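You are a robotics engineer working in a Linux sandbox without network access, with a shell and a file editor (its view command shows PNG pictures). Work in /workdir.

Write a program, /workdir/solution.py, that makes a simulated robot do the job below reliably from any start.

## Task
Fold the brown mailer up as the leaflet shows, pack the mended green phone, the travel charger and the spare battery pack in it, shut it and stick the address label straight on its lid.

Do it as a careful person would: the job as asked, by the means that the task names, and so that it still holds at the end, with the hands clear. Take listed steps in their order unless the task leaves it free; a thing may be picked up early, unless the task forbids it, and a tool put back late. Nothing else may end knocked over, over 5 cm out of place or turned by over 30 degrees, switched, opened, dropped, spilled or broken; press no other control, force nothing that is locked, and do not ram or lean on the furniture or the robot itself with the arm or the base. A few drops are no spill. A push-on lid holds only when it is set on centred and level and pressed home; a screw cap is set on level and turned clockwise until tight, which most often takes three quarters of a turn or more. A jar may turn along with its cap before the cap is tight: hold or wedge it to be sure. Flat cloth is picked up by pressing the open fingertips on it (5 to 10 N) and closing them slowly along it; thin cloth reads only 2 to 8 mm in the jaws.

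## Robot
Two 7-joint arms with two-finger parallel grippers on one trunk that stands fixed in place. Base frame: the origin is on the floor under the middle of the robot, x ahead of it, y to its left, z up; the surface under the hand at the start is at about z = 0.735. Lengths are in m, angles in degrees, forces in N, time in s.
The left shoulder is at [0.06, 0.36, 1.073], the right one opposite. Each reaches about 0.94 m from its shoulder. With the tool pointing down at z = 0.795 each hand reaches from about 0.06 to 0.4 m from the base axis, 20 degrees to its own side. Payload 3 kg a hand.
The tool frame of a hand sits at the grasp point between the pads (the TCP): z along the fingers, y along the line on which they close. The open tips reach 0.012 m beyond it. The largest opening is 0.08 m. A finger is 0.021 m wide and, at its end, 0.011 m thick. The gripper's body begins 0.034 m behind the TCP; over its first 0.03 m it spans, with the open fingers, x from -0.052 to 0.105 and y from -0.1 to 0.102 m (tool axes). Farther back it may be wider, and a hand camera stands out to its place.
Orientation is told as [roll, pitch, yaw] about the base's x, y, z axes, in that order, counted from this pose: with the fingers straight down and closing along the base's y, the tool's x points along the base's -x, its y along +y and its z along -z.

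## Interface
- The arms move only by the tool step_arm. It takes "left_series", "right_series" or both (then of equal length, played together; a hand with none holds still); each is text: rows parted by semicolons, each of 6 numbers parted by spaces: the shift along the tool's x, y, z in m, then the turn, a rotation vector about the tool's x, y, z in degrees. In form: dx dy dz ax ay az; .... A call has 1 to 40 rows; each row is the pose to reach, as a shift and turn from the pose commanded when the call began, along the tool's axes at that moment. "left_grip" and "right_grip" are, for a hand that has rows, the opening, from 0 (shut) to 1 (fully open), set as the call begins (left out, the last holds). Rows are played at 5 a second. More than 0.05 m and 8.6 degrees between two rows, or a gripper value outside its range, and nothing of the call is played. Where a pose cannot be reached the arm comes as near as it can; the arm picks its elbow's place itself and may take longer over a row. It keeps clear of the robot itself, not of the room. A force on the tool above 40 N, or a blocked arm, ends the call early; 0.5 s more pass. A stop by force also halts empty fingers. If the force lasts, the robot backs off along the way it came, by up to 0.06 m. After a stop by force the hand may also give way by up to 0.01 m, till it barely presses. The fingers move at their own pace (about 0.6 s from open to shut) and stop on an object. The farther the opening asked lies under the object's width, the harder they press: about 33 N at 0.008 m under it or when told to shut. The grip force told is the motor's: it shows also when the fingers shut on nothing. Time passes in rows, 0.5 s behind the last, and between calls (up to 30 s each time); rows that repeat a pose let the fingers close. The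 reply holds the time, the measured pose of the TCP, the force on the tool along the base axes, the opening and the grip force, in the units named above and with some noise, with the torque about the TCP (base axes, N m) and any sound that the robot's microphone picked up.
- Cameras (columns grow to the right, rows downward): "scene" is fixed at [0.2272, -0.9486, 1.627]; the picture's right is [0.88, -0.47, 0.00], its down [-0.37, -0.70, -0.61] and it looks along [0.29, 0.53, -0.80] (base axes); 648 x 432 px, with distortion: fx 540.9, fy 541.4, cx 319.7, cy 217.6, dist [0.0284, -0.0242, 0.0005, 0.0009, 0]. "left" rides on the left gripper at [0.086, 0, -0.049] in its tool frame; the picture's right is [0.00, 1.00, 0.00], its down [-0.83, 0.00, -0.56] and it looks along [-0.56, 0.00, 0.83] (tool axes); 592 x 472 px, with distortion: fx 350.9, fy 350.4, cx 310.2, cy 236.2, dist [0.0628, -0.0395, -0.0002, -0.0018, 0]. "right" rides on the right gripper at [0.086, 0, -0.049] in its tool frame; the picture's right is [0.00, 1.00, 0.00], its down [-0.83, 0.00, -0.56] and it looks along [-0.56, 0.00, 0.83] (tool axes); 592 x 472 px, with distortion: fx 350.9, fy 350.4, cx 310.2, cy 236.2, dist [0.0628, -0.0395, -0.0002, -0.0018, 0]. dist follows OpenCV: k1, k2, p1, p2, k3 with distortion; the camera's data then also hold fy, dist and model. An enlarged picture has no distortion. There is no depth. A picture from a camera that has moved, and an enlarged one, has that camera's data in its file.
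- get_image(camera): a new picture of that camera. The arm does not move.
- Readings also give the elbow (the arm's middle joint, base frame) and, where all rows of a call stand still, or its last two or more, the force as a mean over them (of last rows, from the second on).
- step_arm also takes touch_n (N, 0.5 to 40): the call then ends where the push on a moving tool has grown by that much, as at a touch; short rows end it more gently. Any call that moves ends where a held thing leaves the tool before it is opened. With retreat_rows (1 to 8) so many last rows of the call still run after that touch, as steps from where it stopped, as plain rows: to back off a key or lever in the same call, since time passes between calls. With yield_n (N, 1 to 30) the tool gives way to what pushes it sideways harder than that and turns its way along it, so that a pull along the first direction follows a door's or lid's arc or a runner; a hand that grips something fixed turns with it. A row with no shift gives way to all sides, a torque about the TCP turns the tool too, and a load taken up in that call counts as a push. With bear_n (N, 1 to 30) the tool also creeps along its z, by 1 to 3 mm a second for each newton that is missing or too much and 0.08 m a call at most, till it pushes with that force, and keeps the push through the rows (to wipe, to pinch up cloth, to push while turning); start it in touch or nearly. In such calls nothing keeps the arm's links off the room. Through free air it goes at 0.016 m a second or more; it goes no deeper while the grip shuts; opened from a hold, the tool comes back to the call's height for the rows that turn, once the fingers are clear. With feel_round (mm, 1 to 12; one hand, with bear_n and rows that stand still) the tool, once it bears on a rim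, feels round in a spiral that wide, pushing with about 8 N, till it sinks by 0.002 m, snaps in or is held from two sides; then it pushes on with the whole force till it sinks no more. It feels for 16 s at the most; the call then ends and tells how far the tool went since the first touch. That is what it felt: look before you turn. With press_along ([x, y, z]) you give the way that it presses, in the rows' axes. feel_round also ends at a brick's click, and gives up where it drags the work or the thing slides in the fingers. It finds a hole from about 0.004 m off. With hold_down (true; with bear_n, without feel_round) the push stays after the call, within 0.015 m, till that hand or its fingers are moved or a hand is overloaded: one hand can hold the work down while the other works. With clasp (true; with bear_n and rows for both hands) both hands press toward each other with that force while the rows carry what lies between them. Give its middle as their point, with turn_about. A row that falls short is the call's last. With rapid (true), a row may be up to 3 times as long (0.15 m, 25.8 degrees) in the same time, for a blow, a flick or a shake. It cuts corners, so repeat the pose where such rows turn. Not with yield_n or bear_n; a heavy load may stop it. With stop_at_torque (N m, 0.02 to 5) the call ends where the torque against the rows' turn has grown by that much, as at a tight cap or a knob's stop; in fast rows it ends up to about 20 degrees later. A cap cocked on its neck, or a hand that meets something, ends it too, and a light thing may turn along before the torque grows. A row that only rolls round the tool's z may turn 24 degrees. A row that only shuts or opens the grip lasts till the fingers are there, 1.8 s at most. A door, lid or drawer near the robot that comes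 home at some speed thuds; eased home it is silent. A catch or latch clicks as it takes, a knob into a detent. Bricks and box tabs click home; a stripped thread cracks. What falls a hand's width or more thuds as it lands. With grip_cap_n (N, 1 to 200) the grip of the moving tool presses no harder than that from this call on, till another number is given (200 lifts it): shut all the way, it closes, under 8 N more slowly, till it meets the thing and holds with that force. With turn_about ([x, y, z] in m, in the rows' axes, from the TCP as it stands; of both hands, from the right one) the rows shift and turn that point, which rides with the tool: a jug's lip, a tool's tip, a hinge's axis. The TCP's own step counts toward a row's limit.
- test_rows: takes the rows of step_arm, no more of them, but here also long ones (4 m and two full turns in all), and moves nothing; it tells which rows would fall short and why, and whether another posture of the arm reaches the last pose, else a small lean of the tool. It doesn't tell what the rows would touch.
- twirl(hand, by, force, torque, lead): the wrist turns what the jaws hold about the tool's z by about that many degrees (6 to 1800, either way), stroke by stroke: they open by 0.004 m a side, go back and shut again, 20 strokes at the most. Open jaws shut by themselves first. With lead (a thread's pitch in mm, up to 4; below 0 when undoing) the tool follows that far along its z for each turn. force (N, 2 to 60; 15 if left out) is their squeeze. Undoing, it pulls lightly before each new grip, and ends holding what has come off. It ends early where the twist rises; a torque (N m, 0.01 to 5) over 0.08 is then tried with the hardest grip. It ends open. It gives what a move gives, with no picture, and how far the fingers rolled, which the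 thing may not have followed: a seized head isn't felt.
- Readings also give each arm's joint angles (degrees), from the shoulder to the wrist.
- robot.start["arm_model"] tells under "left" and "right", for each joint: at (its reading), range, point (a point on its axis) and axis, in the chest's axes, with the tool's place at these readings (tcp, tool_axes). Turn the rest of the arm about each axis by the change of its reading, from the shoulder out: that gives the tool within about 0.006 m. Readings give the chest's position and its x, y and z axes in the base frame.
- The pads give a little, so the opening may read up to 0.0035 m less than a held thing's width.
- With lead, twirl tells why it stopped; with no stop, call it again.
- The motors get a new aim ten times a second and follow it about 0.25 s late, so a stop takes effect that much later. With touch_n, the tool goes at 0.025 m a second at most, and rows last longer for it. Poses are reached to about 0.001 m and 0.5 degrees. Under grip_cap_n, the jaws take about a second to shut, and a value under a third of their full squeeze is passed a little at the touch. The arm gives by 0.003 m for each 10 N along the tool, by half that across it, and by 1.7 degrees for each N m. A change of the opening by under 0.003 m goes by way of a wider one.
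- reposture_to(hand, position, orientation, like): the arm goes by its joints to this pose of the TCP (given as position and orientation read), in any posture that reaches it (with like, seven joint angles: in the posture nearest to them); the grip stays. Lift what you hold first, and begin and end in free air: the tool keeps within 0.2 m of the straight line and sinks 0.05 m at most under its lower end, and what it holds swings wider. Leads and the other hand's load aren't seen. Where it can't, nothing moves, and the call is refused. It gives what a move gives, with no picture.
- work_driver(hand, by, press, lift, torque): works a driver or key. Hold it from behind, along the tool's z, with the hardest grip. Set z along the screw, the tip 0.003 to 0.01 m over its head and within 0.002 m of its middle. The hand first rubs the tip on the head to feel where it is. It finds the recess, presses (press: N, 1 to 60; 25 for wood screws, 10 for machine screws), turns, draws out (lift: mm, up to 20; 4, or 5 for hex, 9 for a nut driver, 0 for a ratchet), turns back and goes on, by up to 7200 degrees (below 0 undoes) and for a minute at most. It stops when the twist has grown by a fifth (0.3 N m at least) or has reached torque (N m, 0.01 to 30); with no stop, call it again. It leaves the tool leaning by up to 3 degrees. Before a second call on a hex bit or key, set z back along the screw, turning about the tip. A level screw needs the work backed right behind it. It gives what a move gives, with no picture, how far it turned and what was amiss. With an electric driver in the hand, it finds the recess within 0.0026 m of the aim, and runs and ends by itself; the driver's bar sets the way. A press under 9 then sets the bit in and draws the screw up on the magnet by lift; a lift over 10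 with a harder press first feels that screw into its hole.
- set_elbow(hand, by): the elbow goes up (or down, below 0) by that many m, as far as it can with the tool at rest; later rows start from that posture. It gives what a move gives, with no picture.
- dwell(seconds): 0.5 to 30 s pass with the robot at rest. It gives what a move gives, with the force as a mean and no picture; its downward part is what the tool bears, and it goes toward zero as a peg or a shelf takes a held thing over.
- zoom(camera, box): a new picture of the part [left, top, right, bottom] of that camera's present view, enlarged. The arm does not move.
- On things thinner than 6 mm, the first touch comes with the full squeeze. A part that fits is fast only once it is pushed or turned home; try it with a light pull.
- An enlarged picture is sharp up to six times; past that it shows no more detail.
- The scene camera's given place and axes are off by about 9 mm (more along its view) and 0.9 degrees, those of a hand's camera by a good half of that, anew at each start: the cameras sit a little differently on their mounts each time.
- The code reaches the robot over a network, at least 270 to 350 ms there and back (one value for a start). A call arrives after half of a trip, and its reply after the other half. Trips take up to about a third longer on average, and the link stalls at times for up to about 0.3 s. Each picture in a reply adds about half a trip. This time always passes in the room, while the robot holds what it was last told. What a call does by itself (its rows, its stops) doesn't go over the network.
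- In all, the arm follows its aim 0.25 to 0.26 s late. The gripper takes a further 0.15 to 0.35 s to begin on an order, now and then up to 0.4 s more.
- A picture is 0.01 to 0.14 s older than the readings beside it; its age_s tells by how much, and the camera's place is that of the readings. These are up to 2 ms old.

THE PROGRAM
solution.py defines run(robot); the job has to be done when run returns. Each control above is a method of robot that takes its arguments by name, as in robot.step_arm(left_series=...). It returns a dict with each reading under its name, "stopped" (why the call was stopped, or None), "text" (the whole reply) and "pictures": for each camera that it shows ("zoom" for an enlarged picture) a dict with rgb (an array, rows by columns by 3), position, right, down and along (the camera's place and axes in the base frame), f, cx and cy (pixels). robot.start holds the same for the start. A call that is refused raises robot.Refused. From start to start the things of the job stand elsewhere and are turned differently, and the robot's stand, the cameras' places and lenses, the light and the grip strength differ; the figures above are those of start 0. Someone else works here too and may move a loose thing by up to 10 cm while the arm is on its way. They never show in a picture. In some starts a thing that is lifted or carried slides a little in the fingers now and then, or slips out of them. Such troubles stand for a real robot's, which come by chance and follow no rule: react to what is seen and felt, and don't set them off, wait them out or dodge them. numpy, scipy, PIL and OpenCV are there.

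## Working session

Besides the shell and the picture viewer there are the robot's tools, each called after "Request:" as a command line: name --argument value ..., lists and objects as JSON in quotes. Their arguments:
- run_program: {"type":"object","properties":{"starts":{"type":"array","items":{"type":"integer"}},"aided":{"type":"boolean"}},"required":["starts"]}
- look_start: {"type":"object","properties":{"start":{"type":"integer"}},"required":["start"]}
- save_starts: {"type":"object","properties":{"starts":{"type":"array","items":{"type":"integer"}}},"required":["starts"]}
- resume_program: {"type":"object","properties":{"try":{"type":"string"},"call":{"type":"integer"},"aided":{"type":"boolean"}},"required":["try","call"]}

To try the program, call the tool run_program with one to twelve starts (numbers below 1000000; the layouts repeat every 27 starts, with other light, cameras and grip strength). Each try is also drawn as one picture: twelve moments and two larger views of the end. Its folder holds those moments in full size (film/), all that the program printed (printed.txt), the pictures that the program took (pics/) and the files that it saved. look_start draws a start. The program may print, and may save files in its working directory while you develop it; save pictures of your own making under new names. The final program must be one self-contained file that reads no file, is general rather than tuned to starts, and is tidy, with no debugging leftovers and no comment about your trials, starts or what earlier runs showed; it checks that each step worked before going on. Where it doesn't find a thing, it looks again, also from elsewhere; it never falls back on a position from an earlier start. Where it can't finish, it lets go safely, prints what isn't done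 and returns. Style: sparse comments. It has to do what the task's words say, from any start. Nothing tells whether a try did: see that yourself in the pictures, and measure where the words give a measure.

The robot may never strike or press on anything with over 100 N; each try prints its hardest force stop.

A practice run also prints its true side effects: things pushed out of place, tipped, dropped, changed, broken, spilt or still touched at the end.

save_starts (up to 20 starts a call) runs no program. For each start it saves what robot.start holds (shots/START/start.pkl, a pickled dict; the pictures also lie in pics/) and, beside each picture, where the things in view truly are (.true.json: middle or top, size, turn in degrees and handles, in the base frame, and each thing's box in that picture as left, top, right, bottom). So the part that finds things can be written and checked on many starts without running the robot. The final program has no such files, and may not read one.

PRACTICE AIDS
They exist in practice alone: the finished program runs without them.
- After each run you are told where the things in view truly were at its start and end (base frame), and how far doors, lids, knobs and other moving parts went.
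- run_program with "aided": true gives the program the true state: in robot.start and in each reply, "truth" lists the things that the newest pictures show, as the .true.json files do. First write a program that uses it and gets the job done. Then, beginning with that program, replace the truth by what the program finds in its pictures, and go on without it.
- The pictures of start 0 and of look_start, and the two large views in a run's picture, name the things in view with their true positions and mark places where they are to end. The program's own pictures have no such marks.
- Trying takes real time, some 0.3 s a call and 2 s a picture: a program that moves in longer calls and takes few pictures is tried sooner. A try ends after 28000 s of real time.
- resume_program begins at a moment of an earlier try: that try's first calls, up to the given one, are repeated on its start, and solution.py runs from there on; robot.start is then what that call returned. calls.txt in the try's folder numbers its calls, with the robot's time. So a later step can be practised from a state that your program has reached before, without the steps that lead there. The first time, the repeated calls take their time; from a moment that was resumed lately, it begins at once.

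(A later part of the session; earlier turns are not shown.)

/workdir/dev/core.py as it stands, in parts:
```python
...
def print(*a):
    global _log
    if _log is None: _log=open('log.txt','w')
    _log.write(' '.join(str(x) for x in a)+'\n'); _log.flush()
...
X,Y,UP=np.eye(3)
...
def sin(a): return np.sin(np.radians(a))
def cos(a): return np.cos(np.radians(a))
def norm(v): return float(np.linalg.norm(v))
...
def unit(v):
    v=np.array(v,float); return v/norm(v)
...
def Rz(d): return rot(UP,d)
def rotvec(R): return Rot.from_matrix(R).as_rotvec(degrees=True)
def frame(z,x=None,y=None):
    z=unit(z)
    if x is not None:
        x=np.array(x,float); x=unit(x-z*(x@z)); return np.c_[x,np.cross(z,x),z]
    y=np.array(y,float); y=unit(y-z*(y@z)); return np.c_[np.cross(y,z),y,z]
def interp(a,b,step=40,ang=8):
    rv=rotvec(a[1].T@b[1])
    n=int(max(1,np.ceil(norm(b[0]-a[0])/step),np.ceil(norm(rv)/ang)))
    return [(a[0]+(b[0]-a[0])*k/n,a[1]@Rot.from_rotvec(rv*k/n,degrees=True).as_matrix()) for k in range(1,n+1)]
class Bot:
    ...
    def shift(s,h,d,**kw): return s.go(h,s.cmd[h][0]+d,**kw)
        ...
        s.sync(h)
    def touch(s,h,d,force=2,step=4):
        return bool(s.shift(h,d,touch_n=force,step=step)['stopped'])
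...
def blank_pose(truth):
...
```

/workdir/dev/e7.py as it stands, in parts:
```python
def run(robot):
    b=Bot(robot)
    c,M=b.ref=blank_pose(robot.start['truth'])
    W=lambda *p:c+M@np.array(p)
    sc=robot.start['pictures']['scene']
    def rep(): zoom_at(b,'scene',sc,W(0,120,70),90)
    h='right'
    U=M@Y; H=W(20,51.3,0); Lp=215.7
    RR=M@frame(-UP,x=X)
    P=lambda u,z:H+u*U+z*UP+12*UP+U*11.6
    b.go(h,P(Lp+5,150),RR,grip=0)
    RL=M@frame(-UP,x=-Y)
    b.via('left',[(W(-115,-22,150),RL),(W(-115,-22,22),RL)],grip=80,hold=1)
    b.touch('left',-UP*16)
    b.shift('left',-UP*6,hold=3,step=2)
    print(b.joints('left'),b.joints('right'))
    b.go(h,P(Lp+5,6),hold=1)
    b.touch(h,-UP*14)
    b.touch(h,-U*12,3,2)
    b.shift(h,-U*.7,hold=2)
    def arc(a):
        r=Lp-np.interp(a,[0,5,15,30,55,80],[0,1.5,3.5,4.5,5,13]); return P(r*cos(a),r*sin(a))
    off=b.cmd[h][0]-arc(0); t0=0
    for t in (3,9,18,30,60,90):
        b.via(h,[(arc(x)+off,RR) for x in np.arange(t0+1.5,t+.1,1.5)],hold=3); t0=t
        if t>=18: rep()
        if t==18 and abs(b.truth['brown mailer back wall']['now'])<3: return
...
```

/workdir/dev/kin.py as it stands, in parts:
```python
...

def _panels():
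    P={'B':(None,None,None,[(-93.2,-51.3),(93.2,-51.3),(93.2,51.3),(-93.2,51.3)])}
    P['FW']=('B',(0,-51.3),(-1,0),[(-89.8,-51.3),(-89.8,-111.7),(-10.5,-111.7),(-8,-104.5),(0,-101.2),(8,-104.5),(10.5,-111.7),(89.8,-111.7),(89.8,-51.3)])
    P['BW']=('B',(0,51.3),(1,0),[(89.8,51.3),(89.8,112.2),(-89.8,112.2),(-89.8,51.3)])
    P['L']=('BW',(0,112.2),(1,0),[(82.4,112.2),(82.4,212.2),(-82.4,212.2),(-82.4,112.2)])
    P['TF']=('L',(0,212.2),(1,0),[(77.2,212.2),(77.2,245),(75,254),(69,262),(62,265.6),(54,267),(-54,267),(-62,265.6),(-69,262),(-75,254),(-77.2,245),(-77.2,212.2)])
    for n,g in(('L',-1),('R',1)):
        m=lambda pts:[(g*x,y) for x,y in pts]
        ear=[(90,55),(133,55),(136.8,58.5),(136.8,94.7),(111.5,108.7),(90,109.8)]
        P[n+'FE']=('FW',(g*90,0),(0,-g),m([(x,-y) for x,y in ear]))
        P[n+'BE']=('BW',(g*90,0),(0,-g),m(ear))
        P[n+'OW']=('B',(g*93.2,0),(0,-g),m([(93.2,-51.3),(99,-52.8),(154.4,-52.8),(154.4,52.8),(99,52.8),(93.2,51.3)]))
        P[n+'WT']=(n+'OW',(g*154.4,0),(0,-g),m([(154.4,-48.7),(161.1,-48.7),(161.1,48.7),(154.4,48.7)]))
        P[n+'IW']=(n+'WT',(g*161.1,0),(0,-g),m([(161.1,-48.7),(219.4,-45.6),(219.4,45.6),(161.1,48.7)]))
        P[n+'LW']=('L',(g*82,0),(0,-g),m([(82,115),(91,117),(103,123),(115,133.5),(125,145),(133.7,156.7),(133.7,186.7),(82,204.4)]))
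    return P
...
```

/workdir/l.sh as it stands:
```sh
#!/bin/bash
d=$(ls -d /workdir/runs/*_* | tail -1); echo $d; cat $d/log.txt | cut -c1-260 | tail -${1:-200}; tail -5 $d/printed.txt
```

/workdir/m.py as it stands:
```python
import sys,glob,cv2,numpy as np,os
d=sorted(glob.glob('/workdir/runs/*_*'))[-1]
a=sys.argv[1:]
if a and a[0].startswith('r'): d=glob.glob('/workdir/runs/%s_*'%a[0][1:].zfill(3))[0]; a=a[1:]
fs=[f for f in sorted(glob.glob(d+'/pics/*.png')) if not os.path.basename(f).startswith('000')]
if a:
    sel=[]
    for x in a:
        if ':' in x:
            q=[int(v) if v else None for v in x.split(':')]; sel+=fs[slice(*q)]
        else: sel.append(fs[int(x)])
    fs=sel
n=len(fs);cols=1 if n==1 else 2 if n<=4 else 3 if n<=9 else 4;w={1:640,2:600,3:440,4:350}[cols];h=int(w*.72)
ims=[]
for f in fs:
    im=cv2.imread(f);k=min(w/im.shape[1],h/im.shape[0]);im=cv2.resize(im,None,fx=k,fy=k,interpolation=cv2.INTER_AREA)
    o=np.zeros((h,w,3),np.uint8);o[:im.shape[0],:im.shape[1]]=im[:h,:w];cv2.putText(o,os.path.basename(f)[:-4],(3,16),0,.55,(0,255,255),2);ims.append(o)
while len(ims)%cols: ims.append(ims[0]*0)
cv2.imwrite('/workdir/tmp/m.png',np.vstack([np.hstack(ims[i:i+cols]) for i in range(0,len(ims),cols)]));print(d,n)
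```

View /workdir/runs/018_start15/film.png

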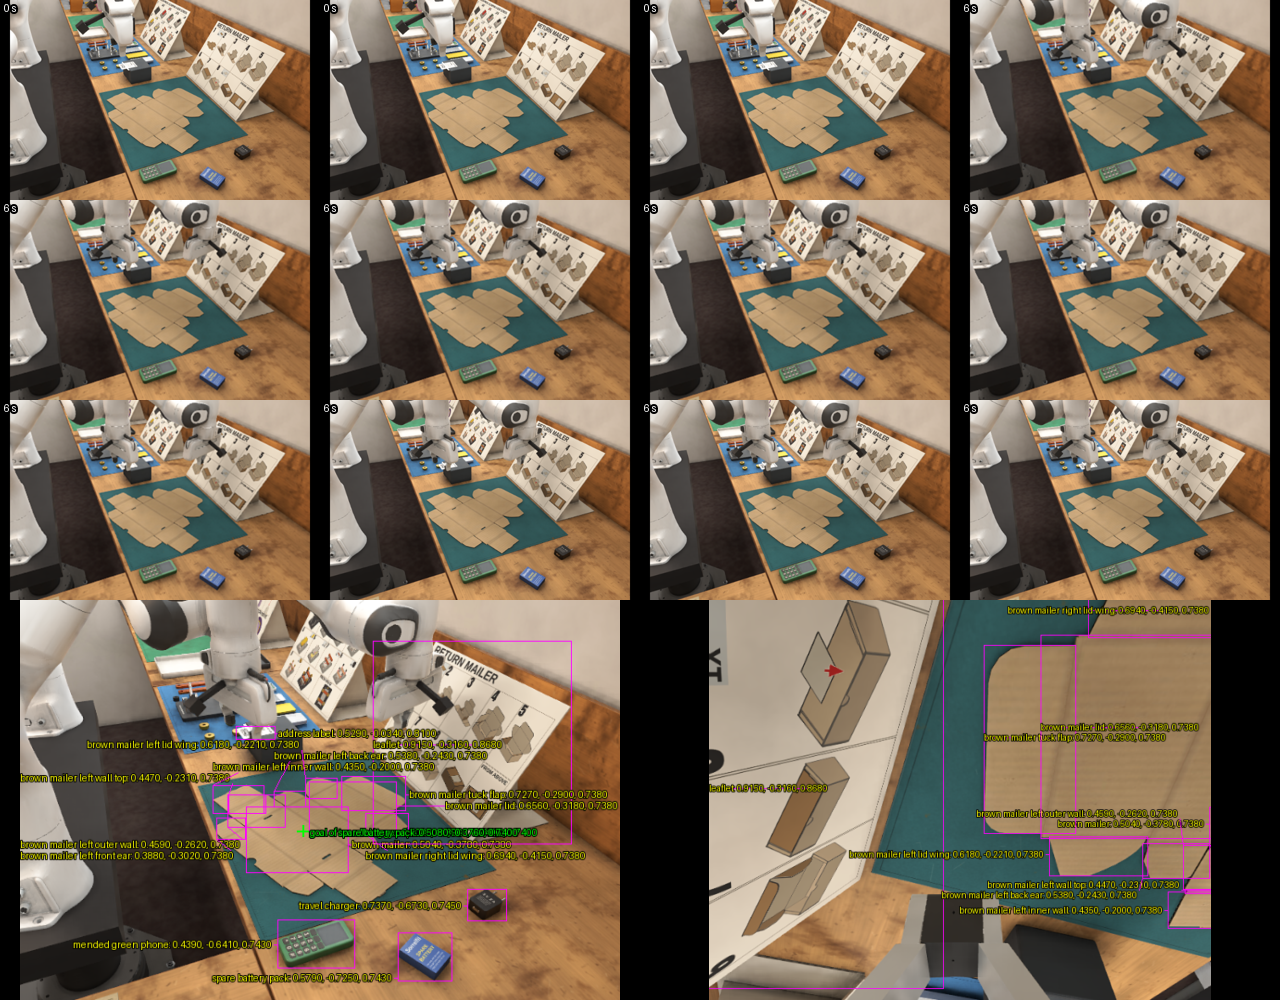

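```bash
cd /workdir && cat > dev/arm.py <<'E'
def skew(a): return np.array([[0,-a[2],a[1]],[a[2],0,-a[0]],[-a[1],a[0],0]])
HAND_BALLS=np.array([(0,y,-52,19) for y in np.linspace(-84,84,9)]+[(0,y*.93,-78,26 if abs(y)>50 else 32) for y in np.linspace(-84,84,9)]
    +[(0,0,-115,46),(0,0,-140,46),(0,0,-170,46),(0,-62,-127,30),(0,70,-108,18),(92,0,-58,22),(68,0,-75,12),(48,0,-90,12),(-40,0,-52,22),(-40,0,-66,22)])
class Chain:
    def __init__(s,model,chest):
        s.at=np.array(model['at']);s.lim=np.array(model['range'])
        s.pt=(np.array(model['point'])+chest)*1000;s.ax=np.array([unit(a) for a in model['axis']])
        s.p=(np.array(model['tcp'])+chest)*1000;s.R=np.array(model['tool_axes']).T
        s.K=[skew(a) for a in s.ax];s.KK=[k@k for k in s.K]
    def fk(s,q):
        R=np.eye(3);t=np.zeros(3);P=np.empty((7,3));A=np.empty((7,3))
        for i,d in enumerate(np.radians(q-s.at)):
            P[i]=R@s.pt[i]+t;A[i]=R@s.ax[i]
            R=R@(np.eye(3)+np.sin(d)*s.K[i]+(1-np.cos(d))*s.KK[i]);t=P[i]-R@s.pt[i]
        return R@s.p+t,R@s.R,P,A
    def ik(s,p,R,q,n=40,out=None):
        q=np.array(q,float);lo=s.lim[:,0]+2;hi=s.lim[:,1]-2
        for i in range(n):
            pp,RR,P,A=s.fk(q)
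            e=np.r_[p-pp,300*np.radians(rotvec(R@RR.T))]
            J=np.vstack([np.cross(A,pp-P).T,300*A.T])
            if out is not None:
                side=unit(np.cross(UP,P[4]-P[0]))*np.sign(P[0,1])
                e=np.r_[e,.3*(out-side@(P[3]-P[0]))]
                J=np.vstack([J,.3*np.r_[np.cross(A[:3],P[3]-P[:3])@side,0,0,0,0]])
            if norm(e)<.2: break
            d=J.T@np.linalg.solve(J@J.T+100*np.eye(len(e)),e)
            stuck=((q<=lo)&(d<0))|((q>=hi)&(d>0))
            if stuck.any():
                J[:,stuck]=0;d=J.T@np.linalg.solve(J@J.T+100*np.eye(len(e)),e)
            d=np.degrees(d);d*=min(1,15/np.abs(d).max())
            q=np.clip(q+d,lo,hi)
        return q,norm(e[:6])
    def balls(s,q):
        p,R,P,A=s.fk(q)
        w=P[5];z=R[:,2];k=p-z*207
        ex=[(w,55),(k,50),(k-z*35,50),((w+k)/2,50)]
        up=-A[4] if A[4]@(w-P[3])>0 else A[4]
        ex+=[(w-A[5]*75,55),(w-A[5]*80+up*70,42),(w-A[5]*65+up*140,42),(w+A[5]*15,52)]
        ex+=[(w+up*d,60) for d in(200,260,320)]+[(P[3]+A[3]*d,62) for d in(-60,0,60)]
        return np.vstack([np.c_[p+HAND_BALLS[:,:3]@R.T,HAND_BALLS[:,3]],[np.r_[a,r] for a,r in ex]])
def gap(a,b): return (np.linalg.norm(a[:,None,:3]-b[None,:,:3],axis=2)-a[:,None,3]-b[None,:,3]).min()
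E
python3 - <<'E'
s=open('/workdir/dev/kin.py').read()
open('/workdir/dev/model.py','w').write(s[s.index('def _panels'):])
E
cat > tmp/off.py <<'E'
for f in('core','arm','model'): exec(open(f'/workdir/dev/{f}.py').read())
import builtins,json;print=builtins.print
D=pickle.load(open('/workdir/shots/10/start.pkl','rb'))
CH={h:Chain(D['arm_model'][h],np.array([0,0,1.073])) for h in('left','right')}
Q0={'left':np.array([42,12,0,110,0,58,42.]),'right':np.array([-10,10,0,120,0,50,-10.])}
def solve(h,p,R,q=None,out=0):
    best=None
    for q7 in ((-150,-40,70) if q is None else (None,)):
        qq=Q0[h].copy() if q is None else q
        if q7 is not None: qq[6]=q7
        a=CH[h].fk(qq)[:2]
        for pp,RR in interp(a,(p,R),80,25): qq,e=CH[h].ik(pp,RR,qq,n=5,out=out)
        r=CH[h].ik(p,R,qq,out=out)
        if best is None or r[1]<best[1]-.3: best=r
    return best
def start_pose(s):
    return blank_pose(json.load(open(f'/workdir/shots/{s}/pics/000_scene.true.json'))['things'])
E
cat > tmp/t3.py <<'E'
exec(open('tmp/off.py').read())
def study(name,c,M,hold,moves,outs=(0,0)):
    W=lambda p:c+M@np.array(p)
    hh,hp,hR=hold; o='left' if hh=='right' else 'right'
    qh,e=solve(hh,W(hp),M@hR,out=outs[0]); s=f'{name}: hold e={e:.0f} q4={qh[3]:.0f} q7={qh[6]:.0f} |'
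    q=None
    for p,R in moves:
        q,e=solve(o,W(p),M@R,q,out=outs[1]); s+=f' e={e:.0f} q4={q[3]:.0f} gap={gap(CH[hh].balls(qh),CH[o].balls(q)):.0f};'
    print(s,'q7=%.0f'%q[6])
if __name__=='__main__':
  for c in((390,-310),(480,-330),(580,-290),(450,-390)):
    c=np.r_[c,738.5];M=Rz(-90);print(c)
    V=lambda x:frame(-UP,x=x)
    for out in(0,100):
        study('FW  L lifts',c,M,('right',(115,35,13),V(Y)),[((-40,-123,12),V(-X)),((-40,-93,62),V(-X)),((-40,-47,60),V(-X))],(out,0))
        study('FW  R lifts',c,M,('left',(-115,35,13),V(Y)),[((50,-123,12),V(X)),((50,-93,62),V(X)),((50,-47,60),V(X))],(0,out))
        study('lid R lifts',c,M,('left',(-115,-22,13),V(-Y)),[((40,279,12),V(X)),((40,170,195),V(X)),((40,60,205),V(X)),((40,137,105),V(X))],(0,out))
E
python3 tmp/t3.py
```

```text
[ 390.  -310.   738.5]
FW  L lifts: hold e=0 q4=158 q7=-190 | e=0 q4=98 gap=43; e=0 q4=97 gap=35; e=0 q4=92 gap=28; q7=-24
FW  R lifts: hold e=0 q4=98 q7=-123 | e=0 q4=160 gap=66; e=13 q4=172 gap=54; e=4 q4=172 gap=43; q7=-60
lid R lifts: hold e=0 q4=105 q7=61 | e=0 q4=111 gap=133; e=0 q4=136 gap=117; e=0 q4=156 gap=69; e=0 q4=144 gap=66; q7=-89
FW  L lifts: hold e=0 q4=150 q7=-137 | e=0 q4=98 gap=59; e=0 q4=97 gap=47; e=0 q4=92 gap=35; q7=-24
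FW  R lifts: hold e=0 q4=98 q7=-123 | e=0 q4=168 gap=66; e=11 q4=172 gap=51; e=0 q4=168 gap=44; q7=-39
lid R lifts: hold e=0 q4=105 q7=61 | e=0 q4=109 gap=179; e=0 q4=135 gap=117; e=0 q4=155 gap=69; e=0 q4=141 gap=72; q7=-61
[ 480.  -330.   738.5]
FW  L lifts: hold e=0 q4=141 q7=-191 | e=0 q4=82 gap=43; e=0 q4=80 gap=34; e=0 q4=72 gap=27; q7=-30
FW  R lifts: hold e=0 q4=76 q7=-128 | e=0 q4=160 gap=66; e=0 q4=168 gap=55; e=0 q4=160 gap=44; q7=-93
lid R lifts: hold e=0 q4=87 q7=55 | e=0 q4=87 gap=100; e=0 q4=118 gap=117; e=0 q4=140 gap=69; e=0 q4=126 gap=64; q7=-91
FW  L lifts: hold e=0 q4=137 q7=-150 | e=0 q4=82 gap=59; e=0 q4=80 gap=47; e=0 q4=72 gap=35; q7=-30
FW  R lifts: hold e=0 q4=76 q7=-128 | e=0 q4=159 gap=66; e=0 q4=162 gap=55; e=0 q4=155 gap=44; q7=-52
lid R lifts: hold e=0 q4=87 q7=55 | e=0 q4=85 gap=170; e=0 q4=116 gap=117; e=0 q4=139 gap=69; e=0 q4=124 gap=72; q7=-66
[ 580.  -290.   738.5]
FW  L lifts: hold e=0 q4=123 q7=-184 | e=0 q4=78 gap=49; e=0 q4=74 gap=42; e=0 q4=61 gap=35; q7=-38
FW  R lifts: hold e=0 q4=58 q7=-136 | e=0 q4=153 gap=66; e=0 q4=150 gap=55; e=0 q4=142 gap=44; q7=-88
lid R lifts: hold e=0 q4=77 q7=47 | e=1 q4=27 gap=38; e=0 q4=92 gap=117; e=0 q4=119 gap=69; e=0 q4=102 gap=68; q7=-87
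FW  L lifts: hold e=0 q4=120 q7=-153 | e=0 q4=78 gap=59; e=0 q4=74 gap=47; e=0 q4=61 gap=35; q7=-38
FW  R lifts: hold e=0 q4=58 q7=-136 | e=0 q4=147 gap=66; e=0 q4=146 gap=55; e=0 q4=138 gap=44; q7=-54
lid R lifts: hold e=0 q4=77 q7=47 | e=13 q4=45 gap=136; e=0 q4=90 gap=117; e=0 q4=118 gap=69; e=0 q4=100 gap=72; q7=-65
[ 450.  -390.   738.5]
FW  L lifts: hold e=0 q4=144 q7=-199 | e=0 q4=65 gap=35; e=0 q4=63 gap=25; e=0 q4=51 gap=14; q7=-26
FW  R lifts: hold e=0 q4=62 q7=-124 | e=1 q4=172 gap=65; e=0 q4=171 gap=55; e=0 q4=163 gap=44; q7=-103
lid R lifts: hold e=0 q4=75 q7=60 | e=0 q4=95 gap=97; e=0 q4=123 gap=117; e=0 q4=145 gap=69; e=0 q4=131 gap=57; q7=-97
FW  L lifts: hold e=0 q4=139 q7=-157 | e=0 q4=65 gap=59; e=0 q4=63 gap=47; e=0 q4=51 gap=35; q7=-26
FW  R lifts: hold e=0 q4=62 q7=-124 | e=0 q4=161 gap=66; e=0 q4=165 gap=55; e=0 q4=158 gap=44; q7=-60
lid R lifts: hold e=0 q4=75 q7=60 | e=0 q4=93 gap=156; e=0 q4=122 gap=117; e=0 q4=143 gap=69; e=0 q4=129 gap=72; q7=-72
```

```bash
cd /workdir && sed -i 's/H=W(20,51.3,0)/H=W(35,51.3,0)/' dev/e7.py && cat dev/core.py dev/e7.py > solution.py
```

```text
(no output)
```

Request:
run_program --starts '[8]' --aided true

```text
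start 8: the program crashed; ended at 14 s after 6 calls; force stops 1, the hardest at 40 N; side effects: pk box is still touched; picture: runs/019_start8/film.png
truly, at the start (base frame, m): brown mailer middle [0.47, -0.364, 0.738], turned -102.0 degrees; mended green phone middle [0.41, -0.639, 0.743], turned 100.0 degrees; brown mailer inside top [0.474, -0.364, 0.74], turned -102.0 degrees; travel charger middle [0.517, -0.763, 0.745], turned -76.0 degrees; spare battery pack middle [0.721, -0.733, 0.743], turned 151.0 degrees; address label middle [0.539, -0.03, 0.81], turned -92.0 degrees; label feeder middle [0.582, -0.031, 0.772], turned -92.0 degrees; pressure plate middle [0.655, 0.12, 0.749], turned -90.0 degrees; brown mailer right wall top middle [0.437, -0.518, 0.738], turned to -0.0 degrees (shut 90.0, open 0.0); brown mailer right outer wall middle [0.444, -0.485, 0.738], turned to -0.0 degrees (shut 90.0, open 0.0); brown mailer right inner wall middle [0.43, -0.55, 0.738], turned to -0.0 degrees (shut 90.0, open 0.0); brown mailer right back ear middle [0.526, -0.49, 0.738], turned to 0.0 degrees (shut 90.0, open 0.0); thumb nut middle [0.515, 0.105, 0.744], turned 90.0 degrees; brown mailer right front ear middle [0.368, -0.457, 0.738], turned to -0.0 degrees (shut 90.0, open 0.0); brown mailer right lid wing middle [0.607, -0.499, 0.738], turned to 0.0 degrees (shut 90.0, open 0.0); brown mailer left inner wall middle [0.51, -0.177, 0.738], turned to -0.0 degrees (shut 90.0, open 0.0)
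truly, at the end (base frame, m): brown mailer middle [0.469, -0.363, 0.738], turned -102.0 degrees; mended green phone middle [0.41, -0.639, 0.743], turned 100.0 degrees; brown mailer inside top [0.473, -0.364, 0.74], turned -102.0 degrees; travel charger middle [0.517, -0.763, 0.745], turned -76.0 degrees; spare battery pack middle [0.721, -0.733, 0.743], turned 151.0 degrees; address label middle [0.539, -0.03, 0.81], turned -92.0 degrees; brown mailer left outer wall middle [0.495, -0.242, 0.739], turned to 0.0 degrees (shut 90.0, open 0.0); brown mailer left wall top middle [0.502, -0.209, 0.739], turned to 0.0 degrees (shut 90.0, open 0.0); brown mailer tuck flap middle [0.703, -0.413, 0.739], turned to -0.0 degrees (shut 90.0, open 0.0); brown mailer left front ear middle [0.414, -0.236, 0.739], turned to 0.0 degrees (shut 90.0, open 0.0); brown mailer left inner wall middle [0.509, -0.176, 0.739], turned to -0.0 degrees (shut 90.0, open 0.0); brown mailer left back ear middle [0.571, -0.27, 0.739], turned to 0.0 degrees (shut 90.0, open 0.0); brown mailer lid middle [0.628, -0.397, 0.739], turned to -0.0 degrees (shut 90.0, open 0.0); brown mailer front wall middle [0.389, -0.346, 0.739], turned to 0.1 degrees (shut 90.0, open 0.0); brown mailer right lid wing middle [0.606, -0.499, 0.739], turned to 0.0 degrees (shut 90.0, open 0.0); brown mailer back wall middle [0.549, -0.38, 0.739], turned to 0.0 degrees (shut 90.0, open 0.0)
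truly, parts that move: brown mailer right wall top turns from 90 (shut) to 0 (open) degrees: -0 at the start, -0 to -0 on the way, -0 at the end; brown mailer right outer wall turns from 90 (shut) to 0 (open) degrees: -0 at the start, -0 to -0 on the way, -0 at the end; brown mailer right inner wall turns from 90 (shut) to 0 (open) degrees: -0 at the start, -0 to -0 on the way, -0 at the end; brown mailer right back ear turns from 90 (shut) to 0 (open) degrees: 0 at the start, 0 to 0 on the way, 0 at the end; brown mailer right front ear turns from 90 (shut) to 0 (open) degrees: -0 at the start, -0 to -0 on the way, -0 at the end; brown mailer right lid wing turns from 90 (shut) to 0 (open) degrees: 0 at the start, 0 to 0 on the way, 0 at the end; brown mailer left inner wall turns from 90 (shut) to 0 (open) degrees: -0 at the start, -0 to -0 on the way, -0 at the end; brown mailer tuck flap turns from 90 (shut) to 0 (open) degrees: -0 at the start, -0 to -0 on the way, -0 at the end
Traceback (most recent call last):
  File "solution.py", line 144, in run
    b.touch(h,-UP*14)
    ~~~~~~~^^^^^^^^^^
  File "solution.py", line 93, in touch
    return bool(s.shift(h,d,touch_n=force,step=step)['stopped'])
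                ~~~~~~~^^^^^^^^^^^^^^^^^^^^^^^^^^^^^
  File "solution.py", line 84, in shift
    def shift(s,h,d,**kw): return s.go(h,s.cmd[h][0]+d,**kw)
                                  ~~~~^^^^^^^^^^^^^^^^^^^^^^
  File "solution.py", line 83, in go
    def go(s,h,p,R=None,**kw): return s.via(h,[(p,s.cmd[h][1] if R is None else R)],**kw)
                                      ~~~~~^^^^^^^^^^^^^^^^^^^^^^^^^^^^^^^^^^^^^^^^^^^^^^
  File "solution.py", line 82, in via
    return s.play({h:path+[path[-1]]*hold},{h:grip},**kw)
           ~~~~~~^^^^^^^^^^^^^^^^^^^^^^^^^^^^^^^^^^^^^^^^
  File "solution.py", line 75, in play
    if not soft and 'as much as was asked' not in s.last['text']: raise Trouble(s.last['stopped'])
                                                                  ^^^^^^^^^^^^^^^^^^^^^^^^^^^^^^^^
<run_path>.Trouble: stopped in row 4 (right hand): the force on the tool passed its limit at 40 N (the readings are from after the stop); the commanded pose is now the measured one
```

```bash
cd /workdir; ./l.sh; python3 m.py
```

```text
/workdir/runs/019_start8
#2 t=3 r [ 34.9 283.4 161.8] err [-0.1 -0.2 -0.2] 0.2 F [-0.6 -0.3  0. ] w 0.0 
#3 t=6 l [-113.2  -22.1   21.3] err [ 1.8 -0.1 -0.7] 0.3 F [-0.1 -0.5  0.3] w 80.0 
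#4 t=8 l [-113.7  -22.1   13.5] err [ 1.3 -0.1  7.5] 0.2 F [0.3 0.4 1.1] w 80.0 touch
#5 t=10 l [-113.9  -22.2   13.3] err [ 1.1 -0.2  5.8] 0.2 F [-2.  -3.7 10.7] w 80.0 
[50.3 59.1  7.4 75.2 -9.1 46.2 48.3] [-15.1  35.2   8.2  94.1  -6.3  51.2 -82.2]
#6 t=12 r [ 34.1 283.   18.1] err [-0.9 -0.6  0.1] 0.2 F [ 0.9 -1.1 -0.6] w 0.0 
#7 t=14 r [ 35.3 283.4  10.8] err [ 0.3 -0.2  6.8] 0.2 F [-0.1 -0.   0.6] w 0.3 stopped in row 4 (right hand): the force on the tool passed its limit at 40 N (the readings are from after the stop); the commanded pose is now the measured one
           ~~~~~~^^^^^^^^^^^^^^^^^^^^^^^^^^^^^^^^^^^^^^^^
  File "solution.py", line 75, in play
    if not soft and 'as much as was asked' not in s.last['text']: raise Trouble(s.last['stopped'])
                                                                  ^^^^^^^^^^^^^^^^^^^^^^^^^^^^^^^^
<run_path>.Trouble: stopped in row 4 (right hand): the force on the tool passed its limit at 40 N (the readings are from after the stop); the commanded pose is now the measured oneTraceback (most recent call last):
  File "/workdir/m.py", line 19, in <module>
    cv2.imwrite('/workdir/tmp/m.png',np.vstack([np.hstack(ims[i:i+cols]) for i in range(0,len(ims),cols)]));print(d,n)
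                                     ~~~~~~~~~^^^^^^^^^^^^^^^^^^^^^^^^^^^^^^^^^^^^^^^^^^^^^^^^^^^^^^^^^^^^
    return _nx.concatenate(arrs, 0, dtype=dtype, casting=casting)
           ~~~~~~~~~~~~~~~^^^^^^^^^^^^^^^^^^^^^^^^^^^^^^^^^^^^^^^
ValueError: need at least one array to concatenate
```

```bash
cd /workdir && sed -i 's/def touch(s,h,d,force=2,step=4)/def touch(s,h,d,force=2,step=1.5)/' dev/core.py && python3 - <<'E'
s=open('/workdir/dev/e7.py').read()
s=s.replace("b.shift('left',-UP*6,hold=3,step=2)","b.shift('left',0,hold=5,bear_n=20,hold_down=True)")
s=s.replace("b.touch(h,-U*12,3,2)","b.touch(h,-U*12,3,1.2)")
open('/workdir/dev/e7.py','w').write(s)
E
cat dev/core.py dev/e7.py > solution.py
```

```text
(no output)
```

Request:
run_program --starts '[8]' --aided true

```text
start 8: the program crashed; ended at 62 s after 25 calls; force stops 0; side effects: pk box is still touched; pk box left side is still touched; pk box left roll is still touched; pk box left inner is still touched; picture: runs/020_start8/film.png
truly, at the start (base frame, m): brown mailer middle [0.47, -0.364, 0.738], turned -102.0 degrees; mended green phone middle [0.41, -0.639, 0.743], turned 100.0 degrees; brown mailer inside top [0.474, -0.364, 0.74], turned -102.0 degrees; travel charger middle [0.517, -0.763, 0.745], turned -76.0 degrees; spare battery pack middle [0.721, -0.733, 0.743], turned 151.0 degrees; address label middle [0.539, -0.03, 0.81], turned -92.0 degrees; label feeder middle [0.582, -0.031, 0.772], turned -92.0 degrees; pressure plate middle [0.655, 0.12, 0.749], turned -90.0 degrees; brown mailer right wall top middle [0.437, -0.518, 0.738], turned to -0.0 degrees (shut 90.0, open 0.0); brown mailer right outer wall middle [0.444, -0.485, 0.738], turned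 to -0.0 degrees (shut 90.0, open 0.0); brown mailer right inner wall middle [0.43, -0.55, 0.738], turned to -0.0 degrees (shut 90.0, open 0.0); brown mailer right back ear middle [0.526, -0.49, 0.738], turned to 0.0 degrees (shut 90.0, open 0.0); thumb nut middle [0.515, 0.105, 0.744], turned 90.0 degrees; brown mailer right front ear middle [0.368, -0.457, 0.738], turned to -0.0 degrees (shut 90.0, open 0.0); brown mailer right lid wing middle [0.607, -0.499, 0.738], turned to 0.0 degrees (shut 90.0, open 0.0); brown mailer left inner wall middle [0.51, -0.177, 0.738], turned to -0.0 degrees (shut 90.0, open 0.0)
truly, at the end (base frame, m): brown mailer middle [0.471, -0.364, 0.738], turned -102.0 degrees; mended green phone middle [0.41, -0.639, 0.743], turned 100.0 degrees; brown mailer inside top [0.474, -0.365, 0.74], turned -102.0 degrees; travel charger middle [0.517, -0.763, 0.745], turned -76.0 degrees; spare battery pack middle [0.721, -0.733, 0.743], turned 151.0 degrees; address label middle [0.539, -0.03, 0.81], turned -92.0 degrees; brown mailer left outer wall middle [0.496, -0.243, 0.738], turned to -0.0 degrees (shut 90.0, open 0.0); brown mailer left wall top middle [0.504, -0.21, 0.738], turned to 0.0 degrees (shut 90.0, open 0.0); brown mailer left front ear middle [0.415, -0.237, 0.739], turned to 0.0 degrees (shut 90.0, open 0.0); brown mailer left inner wall middle [0.51, -0.178, 0.738], turned to 0.0 degrees (shut 90.0, open 0.0); brown mailer left back ear middle [0.573, -0.271, 0.739], turned to 0.0 degrees (shut 90.0, open 0.0); brown mailer front wall middle [0.391, -0.347, 0.739], turned to 0.1 degrees (shut 90.0, open 0.0); brown mailer tuck flap middle [0.704, -0.414, 0.75], turned to 0.2 degrees (shut 90.0, open 0.0); brown mailer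 lid middle [0.629, -0.398, 0.743], turned to 5.1 degrees (shut 90.0, open 0.0); brown mailer back wall middle [0.551, -0.382, 0.739], turned to -0.0 degrees (shut 90.0, open 0.0); brown mailer right lid wing middle [0.607, -0.5, 0.743], turned to -0.0 degrees (shut 90.0, open 0.0)
truly, parts that move: brown mailer right wall top turns from 90 (shut) to 0 (open) degrees: -0 at the start, -0 to -0 on the way, -0 at the end; brown mailer right outer wall turns from 90 (shut) to 0 (open) degrees: -0 at the start, -0 to -0 on the way, -0 at the end; brown mailer right inner wall turns from 90 (shut) to 0 (open) degrees: -0 at the start, -0 to -0 on the way, -0 at the end; brown mailer right back ear turns from 90 (shut) to 0 (open) degrees: 0 at the start, 0 to 0 on the way, 0 at the end; brown mailer right front ear turns from 90 (shut) to 0 (open) degrees: -0 at the start, -0 to -0 on the way, -0 at the end; brown mailer right lid wing turns from 90 (shut) to 0 (open) degrees: 0 at the start, 0 to 0 on the way, -0 at the end; brown mailer left inner wall turns from 90 (shut) to 0 (open) degrees: -0 at the start, -0 to -0 on the way, 0 at the end; brown mailer tuck flap turns from 90 (shut) to 0 (open) degrees: -0 at the start, -0 to 6.5 on the way, 0.2 at the end
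Traceback (most recent call last):
  File "solution.py", line 162, in run
    b.go(h,*flap(*a,r=90),grip=80)
    ~~~~^^^^^^^^^^^^^^^^^^^^^^^^^^
  File "solution.py", line 83, in go
    def go(s,h,p,R=None,**kw): return s.via(h,[(p,s.cmd[h][1] if R is None else R)],**kw)
                                      ~~~~~^^^^^^^^^^^^^^^^^^^^^^^^^^^^^^^^^^^^^^^^^^^^^^
  File "solution.py", line 82, in via
    return s.play({h:path+[path[-1]]*hold},{h:grip},**kw)
           ~~~~~~^^^^^^^^^^^^^^^^^^^^^^^^^^^^^^^^^^^^^^^^
  File "solution.py", line 73, in play
    if not soft: raise Trouble('out of reach')
                 ^^^^^^^^^^^^^^^^^^^^^^^^^^^^^
<run_path>.Trouble: out of reach
```

```bash
cd /workdir; ./l.sh; python3 m.py
```

```text
/workdir/runs/020_start8
#2 t=3 r [ 34.6 283.4 161.3] err [-0.4 -0.2 -0.7] 0.2 F [-0.6 -0.7  0.1] w 0.0 
#3 t=6 l [-113.3  -22.3   21.8] err [ 1.7 -0.3 -0.2] 0.3 F [-0.  -0.3  0.3] w 80.0 
#4 t=9 l [-114.8  -22.1   13.6] err [ 0.2 -0.1  7.6] 0.2 F [ 0.  -1.1 -0.2] w 80.0 touch
#5 t=11 l [-114.4  -22.    13.3] err [ 0.6  0.  -0.3] 0.2 F [-7.6 -7.6 17.7] w 79.9 
[50.2 59.1  7.4 75.3 -9.1 46.1 48.3] [-15.3  35.2   8.4  94.1  -6.2  51.  -82.5]
#6 t=13 r [ 35.2 282.8  18.5] err [ 0.2 -0.8  0.5] 0.1 F [0.3 1.2 0. ] w 0.0 
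#7 t=15 r [ 34.3 283.2  10.8] err [-0.7 -0.4  6.8] 0.1 F [ 0.1 -0.5 -1.1] w 0.0 touch
#8 t=18 r [ 35.2 277.5  11.1] err [0.2 5.9 0.3] 0.2 F [-0.2  2.3  0.1] w 0.0 touch
#9 t=19 r [ 35.2 277.5  11. ] err [0.2 0.7 0.2] 0.2 F [1.  1.6 0. ] w 0.0 
#10 t=21 r [ 35.5 276.9  22.5] err [0.5 1.4 0.5] 0.3 F [0.8 4.6 0.1] w 0.0 
#11 t=23 r [ 36.1 273.8  45. ] err [1.1 2.  0.8] 0.5 F [0.7 6.4 0.8] w 0.0 
#12 t=26 r [ 36.3 264.6  78.1] err [1.3 2.  1.8] 0.5 F [1.8 6.9 1.5] w 0.0 
  pic #13 scene BW=9 FW=0 LBE=0 LFE=0 LIW=0 LOW=-0 LWT=0 L=12 RLW=-0 TF=5 [([0.47, -0.364, 0.738], -102.0, 0)]
#14 t=30 r [ 36.1 244.7 117.4] err [1.1 0.8 1. ] 0.3 F [2.8 3.9 1. ] w 0.0 
  pic #15 scene BW=13 FW=0 LBE=0 LFE=0 LIW=0 LOW=-0 LWT=0 L=22 RLW=-0 TF=6 [([0.47, -0.364, 0.738], -102.0, 0)]
#16 t=36 r [ 35.4 165.  191. ] err [ 0.4 -0.6 -0.9] 0.1 F [ 0.  -0.1  0.1] w 0.0 
  pic #17 scene BW=-0 FW=0 LBE=0 LFE=0 LIW=0 LLW=-0 LOW=-0 LWT=0 L=5 TF=0 [([0.47, -0.364, 0.738], -102.0, 0)]
#18 t=42 r [ 35.3  60.3 212.8] err [ 0.3 -0.7 -0.7] 0.1 F [ 0.2 -0.1 -0.1] w 0.0 
  pic #19 scene BW=-0 FW=0 LBE=0 LFE=0 LIW=0 LLW=-0 LOW=-0 LWT=0 L=5 RBE=0 [([0.47, -0.364, 0.738], -102.0, 0)]
#20 t=44 r [ 35.  100.4 213.1] err [-0.  -0.6 -0.4] 0.1 F [-0.   0.2  0.8] w 0.0 
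#21 t=46 r [ 35.7 160.5 222.5] err [ 0.7 -0.6 -1. ] 0.1 F [-0.4 -0.3 -0.5] w 0.0 
  pic #22 scene BW=-0 FW=0 LBE=0 LFE=0 LIW=0 LLW=-0 LOW=-0 LWT=0 L=5 TF=0 [([0.47, -0.364, 0.738], -102.0, 0)]
  pic #24 scene BW=-0 FW=0 LBE=0 LFE=0 LIW=0 LLW=-0 LOW=-0 LWT=0 L=5 TF=0 [([0.47, -0.364, 0.738], -102.0, 0)]
#25 t=60 r [ 36.2 159.  273.5] err [ 1.2 -2.1  0. ] 0.1 F [ 0.7 -0.9 -0.5] w 0.0 
#26 t=62 r [ 34.4 233.3 137.7] err [ -0.6 -68.1 120.5] 40.2 F [ 0.6 -0.2 -0.1] w 80.0 right hand out of reach, approached as far as the arm can: row 6 (row 6: the arm is stretched; short by 0.006 m and 2.0 degrees)
[array([50.3, 59.2,  7.4, 75. , -9.1, 46.1, 48.4]), array([-10.5,  74.8,   6.2,  26.2,  -2.2, 123.5, -84.7])]
           ~~~~~~^^^^^^^^^^^^^^^^^^^^^^^^^^^^^^^^^^^^^^^^
  File "solution.py", line 73, in play
    if not soft: raise Trouble('out of reach')
                 ^^^^^^^^^^^^^^^^^^^^^^^^^^^^^
<run_path>.Trouble: out of reach
/workdir/runs/020_start8 6
```

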